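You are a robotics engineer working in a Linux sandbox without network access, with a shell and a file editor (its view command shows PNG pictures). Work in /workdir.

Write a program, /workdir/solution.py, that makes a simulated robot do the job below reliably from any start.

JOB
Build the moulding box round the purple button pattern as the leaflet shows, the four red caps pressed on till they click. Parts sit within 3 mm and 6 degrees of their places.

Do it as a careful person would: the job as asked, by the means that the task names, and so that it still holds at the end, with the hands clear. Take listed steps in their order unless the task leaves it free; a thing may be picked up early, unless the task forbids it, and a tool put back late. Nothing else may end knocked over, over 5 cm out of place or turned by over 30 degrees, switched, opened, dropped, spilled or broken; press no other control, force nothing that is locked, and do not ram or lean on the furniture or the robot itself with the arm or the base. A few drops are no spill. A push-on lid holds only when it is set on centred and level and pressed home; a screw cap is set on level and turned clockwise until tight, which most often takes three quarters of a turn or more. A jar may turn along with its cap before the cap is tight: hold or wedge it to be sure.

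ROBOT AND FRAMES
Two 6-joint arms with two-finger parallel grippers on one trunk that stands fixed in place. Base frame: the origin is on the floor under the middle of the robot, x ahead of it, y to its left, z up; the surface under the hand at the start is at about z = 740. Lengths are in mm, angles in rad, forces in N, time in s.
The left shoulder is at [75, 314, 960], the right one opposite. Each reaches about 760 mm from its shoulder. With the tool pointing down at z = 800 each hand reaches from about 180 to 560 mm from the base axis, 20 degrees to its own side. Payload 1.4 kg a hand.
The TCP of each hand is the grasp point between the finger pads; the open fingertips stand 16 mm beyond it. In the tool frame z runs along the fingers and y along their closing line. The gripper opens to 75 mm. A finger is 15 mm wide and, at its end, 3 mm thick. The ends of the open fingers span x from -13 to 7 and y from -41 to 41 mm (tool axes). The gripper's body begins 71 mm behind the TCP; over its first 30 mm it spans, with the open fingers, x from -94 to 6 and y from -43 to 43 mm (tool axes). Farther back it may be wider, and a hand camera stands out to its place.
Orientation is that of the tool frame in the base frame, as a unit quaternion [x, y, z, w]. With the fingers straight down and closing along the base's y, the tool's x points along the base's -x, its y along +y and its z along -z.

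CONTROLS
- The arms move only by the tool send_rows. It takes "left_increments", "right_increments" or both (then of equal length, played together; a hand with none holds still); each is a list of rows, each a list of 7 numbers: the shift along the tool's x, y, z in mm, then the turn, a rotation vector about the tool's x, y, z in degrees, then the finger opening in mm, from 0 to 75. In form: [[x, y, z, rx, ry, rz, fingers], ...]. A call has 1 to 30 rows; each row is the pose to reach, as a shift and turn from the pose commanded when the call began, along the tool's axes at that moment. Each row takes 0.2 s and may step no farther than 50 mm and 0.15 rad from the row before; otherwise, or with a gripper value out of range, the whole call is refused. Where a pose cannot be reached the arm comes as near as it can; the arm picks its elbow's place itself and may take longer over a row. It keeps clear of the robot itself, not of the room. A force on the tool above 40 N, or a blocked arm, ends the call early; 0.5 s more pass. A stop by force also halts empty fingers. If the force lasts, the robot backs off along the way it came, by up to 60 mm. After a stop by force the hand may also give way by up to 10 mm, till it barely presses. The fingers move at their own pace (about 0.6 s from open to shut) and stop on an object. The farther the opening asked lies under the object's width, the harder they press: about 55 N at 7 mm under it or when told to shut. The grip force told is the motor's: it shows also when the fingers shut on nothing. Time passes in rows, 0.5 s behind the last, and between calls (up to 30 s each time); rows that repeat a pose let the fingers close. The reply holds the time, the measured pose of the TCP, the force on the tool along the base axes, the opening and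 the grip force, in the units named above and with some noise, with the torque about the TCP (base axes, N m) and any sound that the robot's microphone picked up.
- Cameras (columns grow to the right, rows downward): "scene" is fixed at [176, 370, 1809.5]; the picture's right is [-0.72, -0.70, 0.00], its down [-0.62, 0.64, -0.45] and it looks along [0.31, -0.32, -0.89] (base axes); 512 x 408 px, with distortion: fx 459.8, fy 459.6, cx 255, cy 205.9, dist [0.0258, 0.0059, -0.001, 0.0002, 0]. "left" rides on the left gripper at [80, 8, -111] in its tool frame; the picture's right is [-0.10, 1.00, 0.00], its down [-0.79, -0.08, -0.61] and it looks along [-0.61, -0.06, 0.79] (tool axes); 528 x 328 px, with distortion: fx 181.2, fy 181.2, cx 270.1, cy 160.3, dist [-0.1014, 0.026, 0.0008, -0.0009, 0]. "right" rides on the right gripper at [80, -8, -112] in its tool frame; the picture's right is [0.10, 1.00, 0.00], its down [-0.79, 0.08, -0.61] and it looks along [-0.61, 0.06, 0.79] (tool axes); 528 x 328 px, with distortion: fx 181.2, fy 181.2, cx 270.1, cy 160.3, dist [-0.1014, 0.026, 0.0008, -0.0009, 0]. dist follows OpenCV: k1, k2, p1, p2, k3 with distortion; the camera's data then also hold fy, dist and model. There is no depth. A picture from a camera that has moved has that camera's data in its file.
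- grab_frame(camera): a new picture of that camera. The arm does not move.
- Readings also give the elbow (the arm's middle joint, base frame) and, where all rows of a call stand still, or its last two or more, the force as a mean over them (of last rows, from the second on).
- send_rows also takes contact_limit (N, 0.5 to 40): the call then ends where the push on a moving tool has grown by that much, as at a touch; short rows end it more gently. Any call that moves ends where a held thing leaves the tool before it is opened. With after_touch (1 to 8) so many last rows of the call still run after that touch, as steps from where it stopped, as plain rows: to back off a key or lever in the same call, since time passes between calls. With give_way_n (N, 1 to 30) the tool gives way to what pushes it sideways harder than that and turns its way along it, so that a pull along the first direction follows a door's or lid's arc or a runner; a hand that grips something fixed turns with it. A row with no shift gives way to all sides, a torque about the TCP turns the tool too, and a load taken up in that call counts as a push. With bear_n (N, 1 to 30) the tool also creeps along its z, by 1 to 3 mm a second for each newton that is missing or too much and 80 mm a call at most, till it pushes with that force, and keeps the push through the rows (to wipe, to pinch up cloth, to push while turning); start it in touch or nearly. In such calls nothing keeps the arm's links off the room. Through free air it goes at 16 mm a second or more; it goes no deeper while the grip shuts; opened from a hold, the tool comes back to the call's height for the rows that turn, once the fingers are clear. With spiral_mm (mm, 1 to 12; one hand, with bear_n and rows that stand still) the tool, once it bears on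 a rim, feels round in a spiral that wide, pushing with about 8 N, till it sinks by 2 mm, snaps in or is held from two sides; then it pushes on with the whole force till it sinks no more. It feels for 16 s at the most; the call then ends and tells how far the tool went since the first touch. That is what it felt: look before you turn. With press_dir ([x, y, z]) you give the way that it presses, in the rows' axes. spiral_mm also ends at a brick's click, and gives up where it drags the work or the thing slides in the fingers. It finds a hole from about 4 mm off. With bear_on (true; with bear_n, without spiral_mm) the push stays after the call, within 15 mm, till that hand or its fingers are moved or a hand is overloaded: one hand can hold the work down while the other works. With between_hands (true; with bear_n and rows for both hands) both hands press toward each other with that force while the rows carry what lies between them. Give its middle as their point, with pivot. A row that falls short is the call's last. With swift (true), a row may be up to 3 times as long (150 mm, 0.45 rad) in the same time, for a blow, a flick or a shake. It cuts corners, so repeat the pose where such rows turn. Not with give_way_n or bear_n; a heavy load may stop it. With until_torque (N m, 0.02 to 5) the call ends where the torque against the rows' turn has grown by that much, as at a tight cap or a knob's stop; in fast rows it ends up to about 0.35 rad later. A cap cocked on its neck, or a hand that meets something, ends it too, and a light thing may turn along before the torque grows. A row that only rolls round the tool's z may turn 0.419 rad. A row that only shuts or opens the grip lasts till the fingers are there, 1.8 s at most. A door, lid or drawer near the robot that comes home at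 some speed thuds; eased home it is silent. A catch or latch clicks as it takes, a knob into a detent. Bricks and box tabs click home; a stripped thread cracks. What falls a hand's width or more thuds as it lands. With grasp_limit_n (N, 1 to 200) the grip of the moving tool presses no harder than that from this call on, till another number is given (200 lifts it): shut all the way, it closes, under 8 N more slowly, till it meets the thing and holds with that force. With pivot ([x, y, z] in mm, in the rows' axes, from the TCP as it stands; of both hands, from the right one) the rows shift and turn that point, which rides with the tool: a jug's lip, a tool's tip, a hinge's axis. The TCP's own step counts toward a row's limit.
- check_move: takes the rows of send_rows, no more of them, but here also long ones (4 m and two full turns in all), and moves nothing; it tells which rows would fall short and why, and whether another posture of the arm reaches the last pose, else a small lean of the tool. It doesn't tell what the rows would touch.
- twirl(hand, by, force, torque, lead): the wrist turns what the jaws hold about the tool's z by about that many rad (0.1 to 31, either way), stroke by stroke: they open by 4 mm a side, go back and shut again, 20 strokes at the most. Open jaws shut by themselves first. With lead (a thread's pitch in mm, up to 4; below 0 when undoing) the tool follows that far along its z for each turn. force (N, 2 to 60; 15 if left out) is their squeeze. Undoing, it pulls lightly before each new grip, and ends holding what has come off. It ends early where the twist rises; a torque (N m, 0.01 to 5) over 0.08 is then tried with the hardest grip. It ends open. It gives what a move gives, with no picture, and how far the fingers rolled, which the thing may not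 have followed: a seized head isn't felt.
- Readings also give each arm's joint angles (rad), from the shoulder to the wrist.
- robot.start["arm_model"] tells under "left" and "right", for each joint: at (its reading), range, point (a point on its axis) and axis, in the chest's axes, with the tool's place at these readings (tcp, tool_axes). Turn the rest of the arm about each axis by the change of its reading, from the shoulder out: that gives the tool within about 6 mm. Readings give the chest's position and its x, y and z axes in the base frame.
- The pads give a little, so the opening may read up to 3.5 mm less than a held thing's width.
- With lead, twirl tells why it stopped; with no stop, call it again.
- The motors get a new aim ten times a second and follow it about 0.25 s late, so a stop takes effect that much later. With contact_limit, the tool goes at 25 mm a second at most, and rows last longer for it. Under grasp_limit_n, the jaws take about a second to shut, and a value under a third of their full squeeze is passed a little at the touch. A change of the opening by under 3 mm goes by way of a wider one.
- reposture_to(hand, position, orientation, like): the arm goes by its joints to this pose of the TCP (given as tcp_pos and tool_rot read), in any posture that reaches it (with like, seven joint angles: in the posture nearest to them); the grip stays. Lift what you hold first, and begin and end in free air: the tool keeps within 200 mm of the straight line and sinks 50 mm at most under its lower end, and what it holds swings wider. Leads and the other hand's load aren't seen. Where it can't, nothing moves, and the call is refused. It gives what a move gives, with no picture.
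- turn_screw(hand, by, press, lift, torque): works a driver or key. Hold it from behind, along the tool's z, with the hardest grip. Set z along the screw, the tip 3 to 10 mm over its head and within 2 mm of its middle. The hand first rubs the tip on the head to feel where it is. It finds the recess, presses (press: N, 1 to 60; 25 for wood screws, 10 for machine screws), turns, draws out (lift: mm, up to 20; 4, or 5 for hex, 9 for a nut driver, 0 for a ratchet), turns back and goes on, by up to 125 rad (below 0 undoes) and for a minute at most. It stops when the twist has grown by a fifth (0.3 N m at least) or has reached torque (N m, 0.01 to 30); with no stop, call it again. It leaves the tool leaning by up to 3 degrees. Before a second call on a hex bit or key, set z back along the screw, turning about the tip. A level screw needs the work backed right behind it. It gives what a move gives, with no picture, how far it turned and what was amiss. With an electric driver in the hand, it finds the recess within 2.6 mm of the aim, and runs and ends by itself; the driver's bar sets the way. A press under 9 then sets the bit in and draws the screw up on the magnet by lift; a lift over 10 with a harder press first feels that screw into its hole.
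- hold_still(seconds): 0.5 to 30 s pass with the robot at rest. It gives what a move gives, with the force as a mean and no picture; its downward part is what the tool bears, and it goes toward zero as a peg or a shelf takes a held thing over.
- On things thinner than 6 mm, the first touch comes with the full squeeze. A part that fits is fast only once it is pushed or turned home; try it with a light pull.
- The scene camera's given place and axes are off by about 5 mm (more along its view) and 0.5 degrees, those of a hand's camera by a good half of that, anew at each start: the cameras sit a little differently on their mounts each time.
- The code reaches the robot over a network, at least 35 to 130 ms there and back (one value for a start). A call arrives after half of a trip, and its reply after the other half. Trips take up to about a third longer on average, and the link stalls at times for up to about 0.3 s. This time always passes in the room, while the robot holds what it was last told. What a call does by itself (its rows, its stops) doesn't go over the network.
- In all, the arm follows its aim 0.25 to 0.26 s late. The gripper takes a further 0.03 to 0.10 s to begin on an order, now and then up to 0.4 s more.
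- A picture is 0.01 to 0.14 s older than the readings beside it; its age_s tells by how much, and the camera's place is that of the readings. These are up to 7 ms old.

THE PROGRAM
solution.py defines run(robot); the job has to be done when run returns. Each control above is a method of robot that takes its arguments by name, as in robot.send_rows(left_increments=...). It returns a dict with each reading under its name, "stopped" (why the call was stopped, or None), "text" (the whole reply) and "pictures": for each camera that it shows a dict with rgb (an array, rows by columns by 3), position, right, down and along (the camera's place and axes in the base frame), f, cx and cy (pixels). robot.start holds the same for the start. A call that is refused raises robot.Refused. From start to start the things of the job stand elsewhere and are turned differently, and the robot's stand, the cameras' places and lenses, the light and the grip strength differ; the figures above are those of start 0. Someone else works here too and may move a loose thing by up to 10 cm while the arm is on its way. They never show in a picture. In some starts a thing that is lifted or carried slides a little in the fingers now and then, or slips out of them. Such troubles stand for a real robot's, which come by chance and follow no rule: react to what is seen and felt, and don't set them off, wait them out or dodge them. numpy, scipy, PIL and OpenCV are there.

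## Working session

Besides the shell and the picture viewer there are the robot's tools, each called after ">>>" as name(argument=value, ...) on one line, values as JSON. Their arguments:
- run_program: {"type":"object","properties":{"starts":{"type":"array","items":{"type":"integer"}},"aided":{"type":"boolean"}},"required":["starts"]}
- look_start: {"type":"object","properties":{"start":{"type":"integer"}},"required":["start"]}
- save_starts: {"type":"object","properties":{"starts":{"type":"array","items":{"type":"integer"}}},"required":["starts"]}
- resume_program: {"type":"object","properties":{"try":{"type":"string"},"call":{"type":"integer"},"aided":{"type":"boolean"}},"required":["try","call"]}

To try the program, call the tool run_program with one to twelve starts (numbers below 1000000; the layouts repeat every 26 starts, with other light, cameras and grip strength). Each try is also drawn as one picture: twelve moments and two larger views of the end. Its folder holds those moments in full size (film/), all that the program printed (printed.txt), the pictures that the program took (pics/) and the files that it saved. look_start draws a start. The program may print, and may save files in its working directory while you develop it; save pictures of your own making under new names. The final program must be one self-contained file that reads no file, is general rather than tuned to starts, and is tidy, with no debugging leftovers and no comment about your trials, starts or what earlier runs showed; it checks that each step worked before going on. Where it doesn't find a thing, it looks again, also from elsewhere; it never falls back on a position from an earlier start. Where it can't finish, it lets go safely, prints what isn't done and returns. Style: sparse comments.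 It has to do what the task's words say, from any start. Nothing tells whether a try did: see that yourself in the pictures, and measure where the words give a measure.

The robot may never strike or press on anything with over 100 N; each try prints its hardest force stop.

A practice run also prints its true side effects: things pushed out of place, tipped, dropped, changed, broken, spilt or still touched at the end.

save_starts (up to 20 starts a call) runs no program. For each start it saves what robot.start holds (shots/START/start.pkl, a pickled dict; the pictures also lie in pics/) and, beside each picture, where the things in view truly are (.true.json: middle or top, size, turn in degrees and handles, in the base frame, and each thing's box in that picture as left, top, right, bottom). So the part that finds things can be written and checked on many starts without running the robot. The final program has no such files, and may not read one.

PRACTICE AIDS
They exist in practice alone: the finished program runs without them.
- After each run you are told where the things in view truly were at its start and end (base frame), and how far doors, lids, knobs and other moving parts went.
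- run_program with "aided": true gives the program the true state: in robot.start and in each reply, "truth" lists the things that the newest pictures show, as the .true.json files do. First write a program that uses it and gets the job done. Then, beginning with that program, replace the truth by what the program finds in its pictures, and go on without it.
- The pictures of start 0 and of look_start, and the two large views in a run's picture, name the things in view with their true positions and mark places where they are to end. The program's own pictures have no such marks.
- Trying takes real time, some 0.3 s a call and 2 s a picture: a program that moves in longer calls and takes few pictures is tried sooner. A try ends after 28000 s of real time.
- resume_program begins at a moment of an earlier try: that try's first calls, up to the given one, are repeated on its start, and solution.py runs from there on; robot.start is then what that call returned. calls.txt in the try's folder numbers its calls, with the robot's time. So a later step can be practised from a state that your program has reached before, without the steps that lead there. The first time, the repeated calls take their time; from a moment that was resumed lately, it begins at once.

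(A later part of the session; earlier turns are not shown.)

```bash
cd /workdir; wc -l src/*; cat w/build.sh; cat src/1_geom.py src/2_shapes.py src/3_kit.py
```

```text
  202 src/1_geom.py
  169 src/2_shapes.py
  139 src/3_kit.py
  312 src/4_vision.py
  209 src/5_bench.py
  302 src/6_arm.py
  117 src/7_cell.py
  196 src/8_plan.py
  207 src/9_job.py
   50 src/x_log.py
 1903 total
cat src/[1-9]_*.py src/x_log.py $1 > solution.py; python3 -m py_compile solution.py && wc -l solution.py
import functools
import itertools
import math

import cv2
import numpy as np
from scipy.spatial import ConvexHull
from scipy.spatial.transform import Rotation

X, Y, Z = np.eye(3)
SIDES = ("left", "right")


# ---------------------------------------------------------------- frames

def norm(v):
    return float(np.linalg.norm(v))


def unit(v):
    v = np.asarray(v, float)
    return v / np.maximum(np.linalg.norm(v, axis=-1, keepdims=True), 1e-12)


def rotation(vec):
    return cv2.Rodrigues(np.asarray(vec, float).reshape(3, 1))[0]


def rotvec(R):
    return Rotation.from_matrix(R).as_rotvec()


def turn(axis, degrees):
    return rotation(unit(axis) * math.radians(degrees))


def frame(p=(0, 0, 0), R=None):
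    T = np.eye(4)
    T[:3, 3] = p
    if R is not None:
        T[:3, :3] = R
    return T


def inverse(T):
    return frame(-T[:3, :3].T @ T[:3, 3], T[:3, :3].T)


def apply(T, points):
    return np.asarray(points, float) @ T[:3, :3].T + T[:3, 3]


def shifted(T, offset):
    return frame(T[:3, 3] + offset, T[:3, :3])


def nudged(T, d):
    """T shifted by d[:3] and turned by d[3:] about its own origin, in the parent's axes."""
    return frame(T[:3, 3] + d[:3], rotation(d[3:]) @ T[:3, :3])


def gap(T, start):
    """The nudge that takes start to T."""
    return np.r_[T[:3, 3] - start[:3, 3], rotvec(T[:3, :3] @ start[:3, :3].T)]


def pivoted(about, d):
    """The motion that shifts a point by d[:3] and turns all else about it by d[3:]."""
    return frame(about + d[:3], rotation(d[3:])) @ frame(-np.asarray(about))


def spread_of(shift, degrees):
    """Covariance of a nudge from its standard deviations."""
    return np.diag(np.r_[np.ones(3) * shift, np.ones(3) * np.radians(degrees)] ** 2)


def twice(R):
    return np.kron(np.eye(2), R)


def skew(v):
    return np.array([[0, -v[2], v[1]], [v[2], 0, -v[0]], [-v[1], v[0], 0.0]])


def angle(a, b):
    return math.degrees(math.acos(np.clip(unit(a) @ unit(b), -1, 1)))


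def wrap(degrees):
    return (degrees + 180) % 360 - 180


def heading(v):
    return math.degrees(math.atan2(v[1], v[0]))


def swing(a, b):
    """The shortest rotation that takes direction a to direction b."""
    axis = np.cross(a, b)
    if norm(axis) < 1e-9:
        axis = np.cross(a, X if abs(unit(a)[0]) < 0.9 else Y)
    return turn(axis, angle(a, b))


def tool_down(azimuth, lean=0.0, roll=0.0):
    """Fingers down, spun by roll, then leant so that their tips point out along the azimuth."""
    return turn(Z, azimuth) @ turn(Y, -lean) @ turn(Z, roll) @ np.diag([-1.0, 1.0, -1.0])


# ---------------------------------------------------------------- kinematics

class Kinematics:
    """Closed-form model of one arm: yaw, three pitches, wrist yaw and roll."""

    JOINTS = [0, 1, 3, 4, 5, 6]
    STRAIGHT = np.array([0, math.pi / 2, 0, 0, math.pi / 2, 0])

    def __init__(self, model, chest):
        T, points, axes = np.eye(4), [], []
        for j, q in zip(self.JOINTS, self.STRAIGHT):
            point, axis = np.add(model["point"][j], chest), unit(model["axis"][j])
            points.append(apply(T, point))
            axes.append(T[:3, :3] @ axis)
            R = rotation(axis * (q - model["at"][j]))
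            T = T @ frame(point - R @ point, R)
        tcp = apply(T, np.add(model["tcp"], chest))
        self.low, self.high = np.array(model["range"])[self.JOINTS].T
        self.base = np.array([points[0][0], points[0][1], points[1][2]])
        self.offset = points[1][0] - points[0][0]
        self.upper = points[2][0] - points[1][0]
        fore = points[3] - points[2]
        self.fore, self.crook = math.hypot(fore[0], fore[2]), math.atan2(fore[2], fore[0])
        self.link = points[4][0] - points[3][0]
        self.hand = np.array([points[3][2] - tcp[2], 0, tcp[0] - points[4][0]])
        self.signs = np.sign([axes[0][2], axes[4][2], axes[5][0]])

    def chain(self, q):
        """The tool's pose, and a point on each joint's axis with that axis."""
        yaw = self.signs[0] * q[0]
        out, across = np.array([math.cos(yaw), math.sin(yaw), 0]), np.array([-math.sin(yaw), math.cos(yaw), 0])
        pitch = q[1] - math.pi / 2 + np.array([0, q[2] - self.crook, q[2] + q[3]])
        links = np.cos(pitch)[:, None] * out - np.sin(pitch)[:, None] * Z
        shoulder = self.base + self.offset * out
        elbow, wrist, knuckle = shoulder + np.cumsum(links * [[self.upper], [self.fore], [self.link]], axis=0)
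        up = math.sin(pitch[2]) * out + math.cos(pitch[2]) * Z
        side, roll = self.signs[1] * (q[4] - math.pi / 2), self.signs[2] * q[5]
        z = math.cos(side) * links[2] + math.sin(side) * across
        y = math.cos(side) * across - math.sin(side) * links[2]
        R = np.array([math.sin(roll) * y - math.cos(roll) * up, math.cos(roll) * y + math.sin(roll) * up, z]).T
        points = np.array([self.base, shoulder, elbow, wrist, knuckle, knuckle])
        axes = np.array([self.signs[0] * Z, across, across, across, self.signs[1] * up, self.signs[2] * z])
        return frame(knuckle + R @ self.hand, R), points, axes

    def pose(self, q):
        return self.chain(q)[0]

    def jacobian(self, q):
        T, points, axes = self.chain(q)
        return np.vstack([np.cross(axes, T[:3, 3] - points).T, axes.T])

    def solve(self, T, least_bend=0.0):
        """Joint angles for one pose or a stack of poses; the arm stretches toward one too far."""
        R, x, z = T[..., :3, :3], T[..., :3, 0], T[..., :3, 2]
        knuckle = T[..., :3, 3] - R @ self.hand - self.base
        yaw = np.arctan2(knuckle[..., 1], knuckle[..., 0])
        out = np.stack([np.cos(yaw), np.sin(yaw), 0 * yaw], -1)
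        across = np.stack([-np.sin(yaw), np.cos(yaw), 0 * yaw], -1)
        side = np.arcsin(np.clip((z * across).sum(-1), -1, 1))
        pitch = np.arctan2(-z[..., 2], (z * out).sum(-1))
        up = np.sin(pitch)[..., None] * out + np.cos(pitch)[..., None] * Z
        roll = np.arctan2((T[..., :3, 1] * up).sum(-1), -(x * up).sum(-1))
        r = np.hypot(knuckle[..., 0], knuckle[..., 1]) - self.offset - self.link * np.cos(pitch)
        drop = -knuckle[..., 2] - self.link * np.sin(pitch)
        cosine = (r * r + drop * drop - self.upper ** 2 - self.fore ** 2) / (2 * self.upper * self.fore)
        bend = np.arccos(np.clip(cosine, -1, math.cos(least_bend)))
        upper = np.arctan2(drop, r) - np.arctan2(self.fore * np.sin(bend), self.upper + self.fore * np.cos(bend))
        elbow = bend + self.crook
        return np.stack([self.signs[0] * yaw, upper + math.pi / 2, elbow, pitch - upper - elbow,
                         self.signs[1] * side + math.pi / 2, self.signs[2] * roll], -1)

    def slack(self, q):
        """How far (rad) the posture is from the nearest joint limit or the stretched elbow."""
        room = np.minimum(q - self.low, self.high - q)
        room[..., 2] = np.minimum(room[..., 2], (q[..., 2] - self.crook) / 3)
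        return room.min(-1)

    def loads(self, q):
        """Rough torques (N m) of the arm's own weight on its joints."""
        T, points, axes = self.chain(q)
        centres = np.vstack([(points[1:4] + points[2:5]) / 2, points[4] + 60 * T[:3, 2]])
        levers = (np.cross(centres - points[:, None], -Z) * axes[:, None]).sum(-1)
        return (levers * (np.arange(4) >= np.minimum(np.arange(6) - 1, 3)[:, None])) @ [0.012, 0.009, 0.004, 0.008]

    def refine(self, q, T):
        """Joint angles that agree both with rounded readings and with the pose read."""
        weight = np.array([10.0] * 3 + [1200.0] * 3)
        J = self.jacobian(q) * weight[:, None]
        return q + np.linalg.solve(J.T @ J + np.eye(6) / 0.0006 ** 2, J.T @ (gap(T, self.pose(q)) * weight))

    def joints_of(self, reply, side):
        T = frame(reply[side + "_tcp_pos"], Rotation.from_quat(reply[side + "_tool_rot"]).as_matrix())
        return self.refine(np.array(reply[side + "_joint angles"])[self.JOINTS], T)


# ---------------------------------------------------------------- shapes

COLOURS = {
    "table": (158, 155, 149), "board": (170, 143, 115), "wood": (205, 165, 108), "plate": (235, 224, 206),
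    "paper": (240, 229, 210), "post": (102, 101, 99), "steel": (145, 139, 130), "finger": (48, 46, 44),
    "red": (230, 72, 58), "green": (82, 160, 75), "yellow": (240, 200, 55), "blue": (95, 142, 188),
    "purple": (168, 124, 196), "grey": (120, 121, 121), "hole": (25, 25, 25),
}
STUFF = list(COLOURS)
PALETTE = np.array(list(COLOURS.values()), float)


class Solid:
    """The convex hull of some points. Only marked solids are matched against pictures."""

    def __init__(self, points, stuff, marked=True):
        hull = ConvexHull(points)
        points = np.asarray(points, float)
        same = np.abs(hull.equations[:, None] - hull.equations).max(-1) < 1e-5
        first, face = np.unique(same.argmax(1), return_inverse=True)
        self.planes = hull.equations[first]
        self.corners = points[hull.vertices]
        edges = [(*np.delete(hull.simplices[i], k), face[i], face[n])
                 for i, row in enumerate(hull.neighbors) for k, n in enumerate(row) if face[i] < face[n]]
        edges = np.array(edges)
        self.ends, self.faces = points[edges[:, :2]], self.planes[edges[:, 2:]]
        self.stuff, self.marked = STUFF.index(stuff), marked
        self.centre = (self.corners.min(0) + self.corners.max(0)) / 2
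        self.radius = np.linalg.norm(self.corners - self.centre, axis=1).max()

    def skin(self, spacing):
        """Points about evenly spread over the corners, edges and faces."""
        points = [self.corners]
        points += [np.linspace(a, b, math.ceil(norm(b - a) / spacing) + 1) for a, b in self.ends]
        grid = np.stack(np.meshgrid(*map(np.arange, self.corners.min(0), self.corners.max(0), [spacing] * 3)), -1)
        grid = grid.reshape(-1, 3)
        height = grid @ self.planes[:, :3].T + self.planes[:, 3]
        under = (height.max(1) < 0) & (height.max(1) > -spacing)
        points.append((grid - height.max(1)[:, None] * self.planes[height.argmax(1), :3])[under])
        points = np.vstack(points)
        return points[np.sort(np.unique(np.round(points / (0.7 * spacing)), axis=0, return_index=True)[1])]


def box(x, y, z, stuff, bevel=0.0, marked=True):
    corners = np.array(list(itertools.product(x, y, z)), float)
    inward = np.sign(corners.mean(0) - corners) * bevel
    return Solid(np.vstack([corners + inward * (1 - axis) for axis in np.eye(3)]), stuff, marked)


def lathe(profile, stuff, at=(0, 0, 0), facets=24, marked=True):
    a = np.arange(facets) * 2 * math.pi / facets
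    grow = 1 + (1 - math.cos(math.pi / facets)) * 2 / 3
    rings = [np.c_[r * grow * np.cos(a), r * grow * np.sin(a), z + 0 * a] for r, z in profile]
    return Solid(np.vstack(rings) + at, stuff, marked)


class Shape:
    """A rigid union of convex solids."""

    def __init__(self, solids):
        self.solids = solids
        self.centres = np.array([s.centre for s in solids])
        self.radii = np.array([s.radius for s in solids])
        self.stuffs = np.array([s.stuff for s in solids])
        self.corners = np.vstack([s.corners for s in solids])
        marked = [s for s in solids if s.marked]
        self.ends = np.vstack([s.ends for s in marked] + [np.zeros((0, 2, 3))])
        self.faces = np.vstack([s.faces for s in marked] + [np.zeros((0, 2, 4))])
        self.owner = np.repeat([i for i, s in enumerate(solids) if s.marked], [len(s.ends) for s in marked]).astype(int)

    def cast(self, origin, rays):
        """Distance, solid and surface normal of each unit ray's first hit."""
        depth, which, normal = np.full(len(rays), np.inf), np.zeros(len(rays), int), np.zeros((len(rays), 3))
        offset = self.centres - origin
        along = rays @ offset.T
        near = ((offset ** 2).sum(1) - along ** 2 < self.radii ** 2) & (along > -self.radii)
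        for k in np.flatnonzero(near.any(0)):
            rows, planes = np.flatnonzero(near[:, k]), self.solids[k].planes
            slope = rays[rows] @ planes[:, :3].T
            slope[np.abs(slope) < 1e-9] = 1e-9
            t = -(planes[:, :3] @ origin + planes[:, 3]) / slope
            entries = np.where(slope < 0, t, -np.inf)
            entry = entries.max(1)
            hit = (entry < np.where(slope > 0, t, np.inf).min(1)) & (entry > 0) & (entry < depth[rows])
            rows = rows[hit]
            depth[rows], which[rows], normal[rows] = entry[hit], k, planes[entries[hit].argmax(1), :3]
        return depth, which, normal

    def outline(self, eye):
        """Edges that are silhouettes or sharp creases from this point of view."""
        front = self.faces[:, :, :3] @ eye + self.faces[:, :, 3] > 0
        sharp = (self.faces[:, 0, :3] * self.faces[:, 1, :3]).sum(1) < 0.5
        keep = (front[:, 0] != front[:, 1]) | (front[:, 0] & sharp)
        return self.ends[keep], self.owner[keep]

    def clearance(self, points, reach):
        """A lower bound on each point's distance from the shape; negative inside, reach at most."""
        result = np.full(len(points), float(reach))
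        apart = (points ** 2).sum(1)[:, None] - 2 * points @ self.centres.T + (self.centres ** 2).sum(1)
        near = apart < (self.radii + reach) ** 2
        for k in np.flatnonzero(near.any(0)):
            rows, planes = np.flatnonzero(near[:, k]), self.solids[k].planes
            result[rows] = np.minimum(result[rows], (points[rows] @ planes[:, :3].T + planes[:, 3]).max(1))
        return result


class Body:
    def __init__(self, shape, pose=np.eye(4), marked=False):
        self.shape, self.pose, self.marked = shape, pose, marked

    def moved(self, motion):
        return Body(self.shape, motion @ self.pose, self.marked)


class Ground:
    """A height map of the bench, in 1 mm cells."""

    CORNER, SIZE = np.array([-400, -640]), (780, 1240)
    MARGINS = (0, 2, 4, 7, 12, 22)

    def __init__(self, bodies, under=None):
        self.height = np.full(self.SIZE, TABLE, np.float32) if under is None else under.height.copy()
        for body in bodies:
            for solid in body.shape.solids:
                self.stamp(solid, body.pose)

    def stamp(self, solid, pose):
        corners = apply(pose, solid.corners)[:, :2] - self.CORNER
        low = np.clip(np.floor(corners.min(0)), 0, self.SIZE).astype(int)
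        high = np.clip(np.ceil(corners.max(0)) + 1, 0, self.SIZE).astype(int)
        x, y = np.arange(low[0], high[0])[:, None] + self.CORNER[0], np.arange(low[1], high[1]) + self.CORNER[1]
        top, bottom = np.full(high - low, np.inf), np.full(high - low, -np.inf)
        for a, b, c, d in solid.planes @ inverse(pose):
            c = c if abs(c) > 1e-6 else 1e-6
            level = (0.01 - a * x - b * y - d) / c
            top, bottom = (np.minimum(top, level), bottom) if c > 0 else (top, np.maximum(bottom, level))
        cells = self.height[low[0]:high[0], low[1]:high[1]]
        np.maximum(cells, np.where(top >= bottom, top, TABLE), out=cells)

    def grown(self):
        maps = [self.height]
        for step in np.diff(self.MARGINS):
            maps.append(cv2.dilate(maps[-1], cv2.getStructuringElement(cv2.MORPH_ELLIPSE, (2 * step + 1,) * 2)))
        return np.stack(maps, -1).reshape(-1, len(maps))

    def shrunk(self):
        return cv2.erode(self.height, np.ones((3, 3))).ravel()

    def cells(self, points):
        ij = np.clip((points[..., :2] - self.CORNER + 0.5).astype(int), 0, np.subtract(self.SIZE, 1))
        return ij[..., 0] * self.SIZE[1] + ij[..., 1]

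    def clearance(self, points):
        """How far each point is from what stands on the bench, 24 mm at most."""
        above = points[..., 2:].astype(np.float32) - self.grown[self.cells(points)]
        return np.minimum(above, np.float32(self.MARGINS) * 1.05 + 0.9).max(-1)

    def lift(self, points):
        """How far each set of points must rise, or may sink, to rest on the bench."""
        return (self.shrunk[self.cells(points)] - points[..., 2]).max(-1)


def placed(poses, points):
    """The points as each of a stack of poses puts them."""
    return points @ np.swapaxes(poses[..., :3, :3], -1, -2) + poses[..., None, :3, 3]


# ---------------------------------------------------------------- the kit
# All places are in the base's frame: its middle at board level, x toward the leaflet, y toward the wall racks.

BENCH_LEVEL, TABLE, PLATE, POCKET, POST, STUD, WALL, NOTCH = 748.5, -8.5, 20.0, 16.0, 68.0, 7.0, 47.2, 40.5
POSTS = [(52, 68), (52, -68), (-52, 68), (-52, -68)]
PEGS = [(0, 54), (0, -54)]
RACKS, RACK_Y = {"short wall": (-90, -30), "notched wall": (30, 90)}, 245
PINCH = np.array([0, 0, 9.0])
QUARTERS = list(itertools.product((-1, 1), (-1, 1)))


def board_shape():
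    solids = [box((-199.6, 329.1), (-369.3, 369.3), (TABLE, 0), "board"),
              box((-230, 700), (-800, 800), (-40, TABLE), "table", marked=False),
              box((27.1, 62.9), (-217.9, -182.1), (0, 25.9), "wood"),
              Solid([(x + d, y, z) for x, z in ((132.2, 6.2), (283.1, 268.4)) for y in (-209.7, 209.7) for d in (0, 2)],
                    "paper")]
    for s, t in QUARTERS:
        solids.append(box((s * 85.9, s * 95.4), (t * 75.8, t * 110.4), (0, 7.85), "wood"))
        solids.append(box((s * 60.8, s * 95.4), (t * 100.8, t * 110.4), (0, 7.85), "wood"))
    for name, half in (("short wall", 34.8), ("notched wall", 49.9)):
        for x, s in itertools.product(RACKS[name], (-1, 1)):
            solids.append(box((x + s * 3.7, x + s * 11.3), (RACK_Y - half, RACK_Y + half), (0, 11.8), "wood"))
    return Shape(solids)


def base_shape():
    def peg(x, y, z):
        return lathe([(3, z), (3, z + STUD - 1.5), (1.8, z + STUD)], "steel", (x, y, 0), 8, marked=False)

    long, wide, half, slot = 99.87, 84.85, 11.87, 3.5
    solids = [box((-wide, wide), (-long, long), (0, POCKET), "plate")] + [peg(x, y, PLATE) for x, y in PEGS]
    for s in (-1, 1):
        solids.append(box((s * 27.8, s * wide), (-long, long), (0, PLATE), "plate"))
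        solids.append(box((-wide, wide), (s * 40.8, s * long), (0, PLATE), "plate"))
    for x, y in POSTS:
        solids.append(peg(x, y, POST))
        for along_x, along_y in (((-4.9, half),) * 2, ((slot, half), (-half, half)), ((-half, half), (slot, half)),
                                 ((-half, -slot),) * 2):
            solids.append(box(x + np.sign(x) * np.array(along_x), y + np.sign(y) * np.array(along_y),
                              (PLATE, POST), "post"))
    return Shape(solids)


def finger_solids(width):
    slices = [(15.3, 3.0, -6, -0.2), (-8.8, 7.0, -28.3, 0.7), (-50, 24, -60, 2.2), (-62, 27, -94, 2.2)]
    return [Solid([(x, s * (width / 2 + y), z) for z, outer, back, inner in slices[i:i + 2]
                   for x in (5.7, back) for y in (inner, outer)], "finger", marked=i < 2)
            for i in range(3) for s in (-1, 1)]


PALM = box((-94, 8), (-50, 50), (-170, -62), "finger", marked=False)
HAND_CAMERA = [box((66, 102), (-24, 24), (-134, -96), "finger", 8, False),
               box((8, 80), (-12, 12), (-165, -112), "finger", 4, False)]


@functools.lru_cache(None)
def hand_shape(half_millimetres):
    return Shape(finger_solids(half_millimetres / 2) + [PALM])


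@functools.lru_cache(None)
def hand_points(width):
    """Points on the hand, with the room that each should keep."""
    spacings = [4, 4, 9, 9, 18, 18, 25, 12, 20]
    points = np.vstack([s.skin(d) for s, d in zip(finger_solids(width) + [PALM] + HAND_CAMERA, spacings)])
    return points, np.interp(-points[:, 2], [0, 60], [1.0, 5.0])


class Kind:
    """A sort of part. Its frame stands in the middle of its foot, with x along its length.

    grips: (centre, closing axis, width, cost). rock: how far (degrees) the jaws may be aslant when they take it.
    entry: the height from which it is let into its seat. lets: (height, roll, pitch, cost) at which it may be let go.
    """

    def __init__(self, name, solids, middle, spins, rests, grips, rock, entry, lets):
        self.name, self.shape, self.middle = name, Shape(solids), np.array([0, 0, middle])
        self.grips, self.rock, self.entry = grips, rock, entry
        self.colour = STUFF[solids[0].stuff]
        self.radius = np.linalg.norm(self.shape.corners - self.middle, axis=1).max()
        self.points = np.vstack([s.skin(min(6, self.radius / 4)) for s in solids if s.marked])
        self.round = spins > 2
        self.spins = np.array([frame(R=turn(Z, a)) for a in np.arange(spins) * 360 / spins])
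        self.rests = [np.eye(3)] + [turn(axis, degrees) for axis, degrees in rests]
        self.lets = np.unique(np.vstack([np.array([(0, 0, 0, 0)] + lets) * [1, s, s, 1] for s in (-1, 1)]), axis=0)

    def grasps(self):
        """Tool poses in the part's frame, with the width and the cost of each."""
        rows = []
        for (centre, axis, width, cost), lean in itertools.product(self.grips, range(-180, 180, 6)):
            for y in (axis, -axis):
                z = -Z if y[2] == 0 else Y
                pose = frame(centre, turn(y, lean) @ np.array([np.cross(y, z), y, z]).T) @ frame(-PINCH)
                points, room = hand_points(round(width + 6))
                if (self.shape.clearance(apply(pose, points), 8) > room).all():
                    rows.append((pose, width, cost))
        return tuple(map(np.array, zip(*rows)))


def kit():
    over, side = (X, 180), (X, 90)
    relief = [Solid([(x, y, z) for x, y in ((-29, -11), (-29, 11), (-9, 0)) for z in (16, 18)], "purple", False),
              box((8, 15), (-11, 11), (16, 18), "purple", marked=False),
              box((20, 27), (-11, 11), (16, 18), "purple", marked=False)]
    wall_lets = [(8, 0, 0, 0.6), (16, 0, 0, 1), (16, 2, 0, 1.6), (30, 3.5, 0, 3), (38, 7, 0, 5)]
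    pitches = [(0, 0, 5, 1), (0, 0, 10, 3)]
    kinds = [
        Kind("pattern", [box((-40, 40), (-27, 27), (0, 16), "purple", 0.6)] + relief, 8, 1, [over, side, (X, -90)],
             [((x, 0, z), Y, 54, abs(x) / 30 + (z > 14) * 0.3) for x in (-24, -12, 0, 12, 24) for z in (14, 16)],
             10, 4, [(0, 4, 0, 0.7), (0, 8, 0, 2), (0, 12, 0, 4)]),
        Kind("cone", [lathe([(8, 0), (8, 13), (5, 20)], "green")], 10, 36, [side, over],
             [((0, 0, z), Y, 16, cost) for z, cost in ((8, 0.5), (11, 0), (13, 0.3), (15, 1), (17, 2))],
             12, STUD, pitches + [(2.5, 0, 0, 1), (2.5, 0, 5, 2)]),
        Kind("notched wall", [box((-62.5, 62.5), (-3, 3), (0, NOTCH), "blue")]
             + [box((s * 16, s * 62.5), (-3, 3), (0, WALL), "blue") for s in (-1, 1)], 23, 2, [side, over],
             [((x, 0, z), Y, 6, abs(x) / 40 + (z > 30) * 0.2) for x in (-24, -12, 0, 12, 24) for z in (29, 36)]
             + [((x, 0, z), X, 46.5, 1 + (z - 50) / 2) for x in (-39.25, 39.25) for z in (50, 51.5)], 18, WALL, wall_lets),
        Kind("short wall", [box((-46.5, 46.5), (-3, 3), (0, WALL), "blue")], 23.7, 2, [side, (Y, 90)],
             [((x, 0, z), Y, 6, abs(x) / 40 + (z - 36) / 20) for x in (-30, -20, -10, 0, 10, 20, 30) for z in (36, 43)],
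             18, WALL, wall_lets),
        Kind("cap", [lathe([(14, 0), (14, 12.7), (12.7, 14)], "red")], 7, 36, [over, side],
             [((0, 0, z), Y, 28, cost) for z, cost in ((3, 1), (7, 0.6), (11, 0), (12.5, 0.4))], 12, STUD, pitches),
        Kind("bridge", [box((-66, 66), (-15, 15), (4, 21), "grey")]
             + [box((s * 57, s * 66), (-15, 15), (0, 21), "grey") for s in (-1, 1)]
             + [lathe([(7, 3.9), (7, 21.1)], "hole", facets=16)], 12, 2, [side, over],
             [((x, 0, z), Y, 30, abs(x) / 30 + (z - 14) / 10) for x in (-30, -15, 0, 15, 30) for z in (14, 18)],
             24, 6.5, [(0, 5, 0, 1), (0, 10, 0, 3)]),
        Kind("pin", [lathe([(5, 0), (6, 2), (6, 50)], "yellow", facets=16),
                     lathe([(6, 48), (13, 59), (13, 71)], "yellow")], 52, 36, [side, over],
             [((0, 0, z), Y, 26, cost) for z, cost in ((66, 0), (68, 0.3))], 12, 46, [(10, 0, 0, 0.5), (20, 0, 0, 1)]),
    ]
    return {kind.name: kind for kind in kinds}


BOARD, BASE, KINDS = board_shape(), base_shape(), kit()
```

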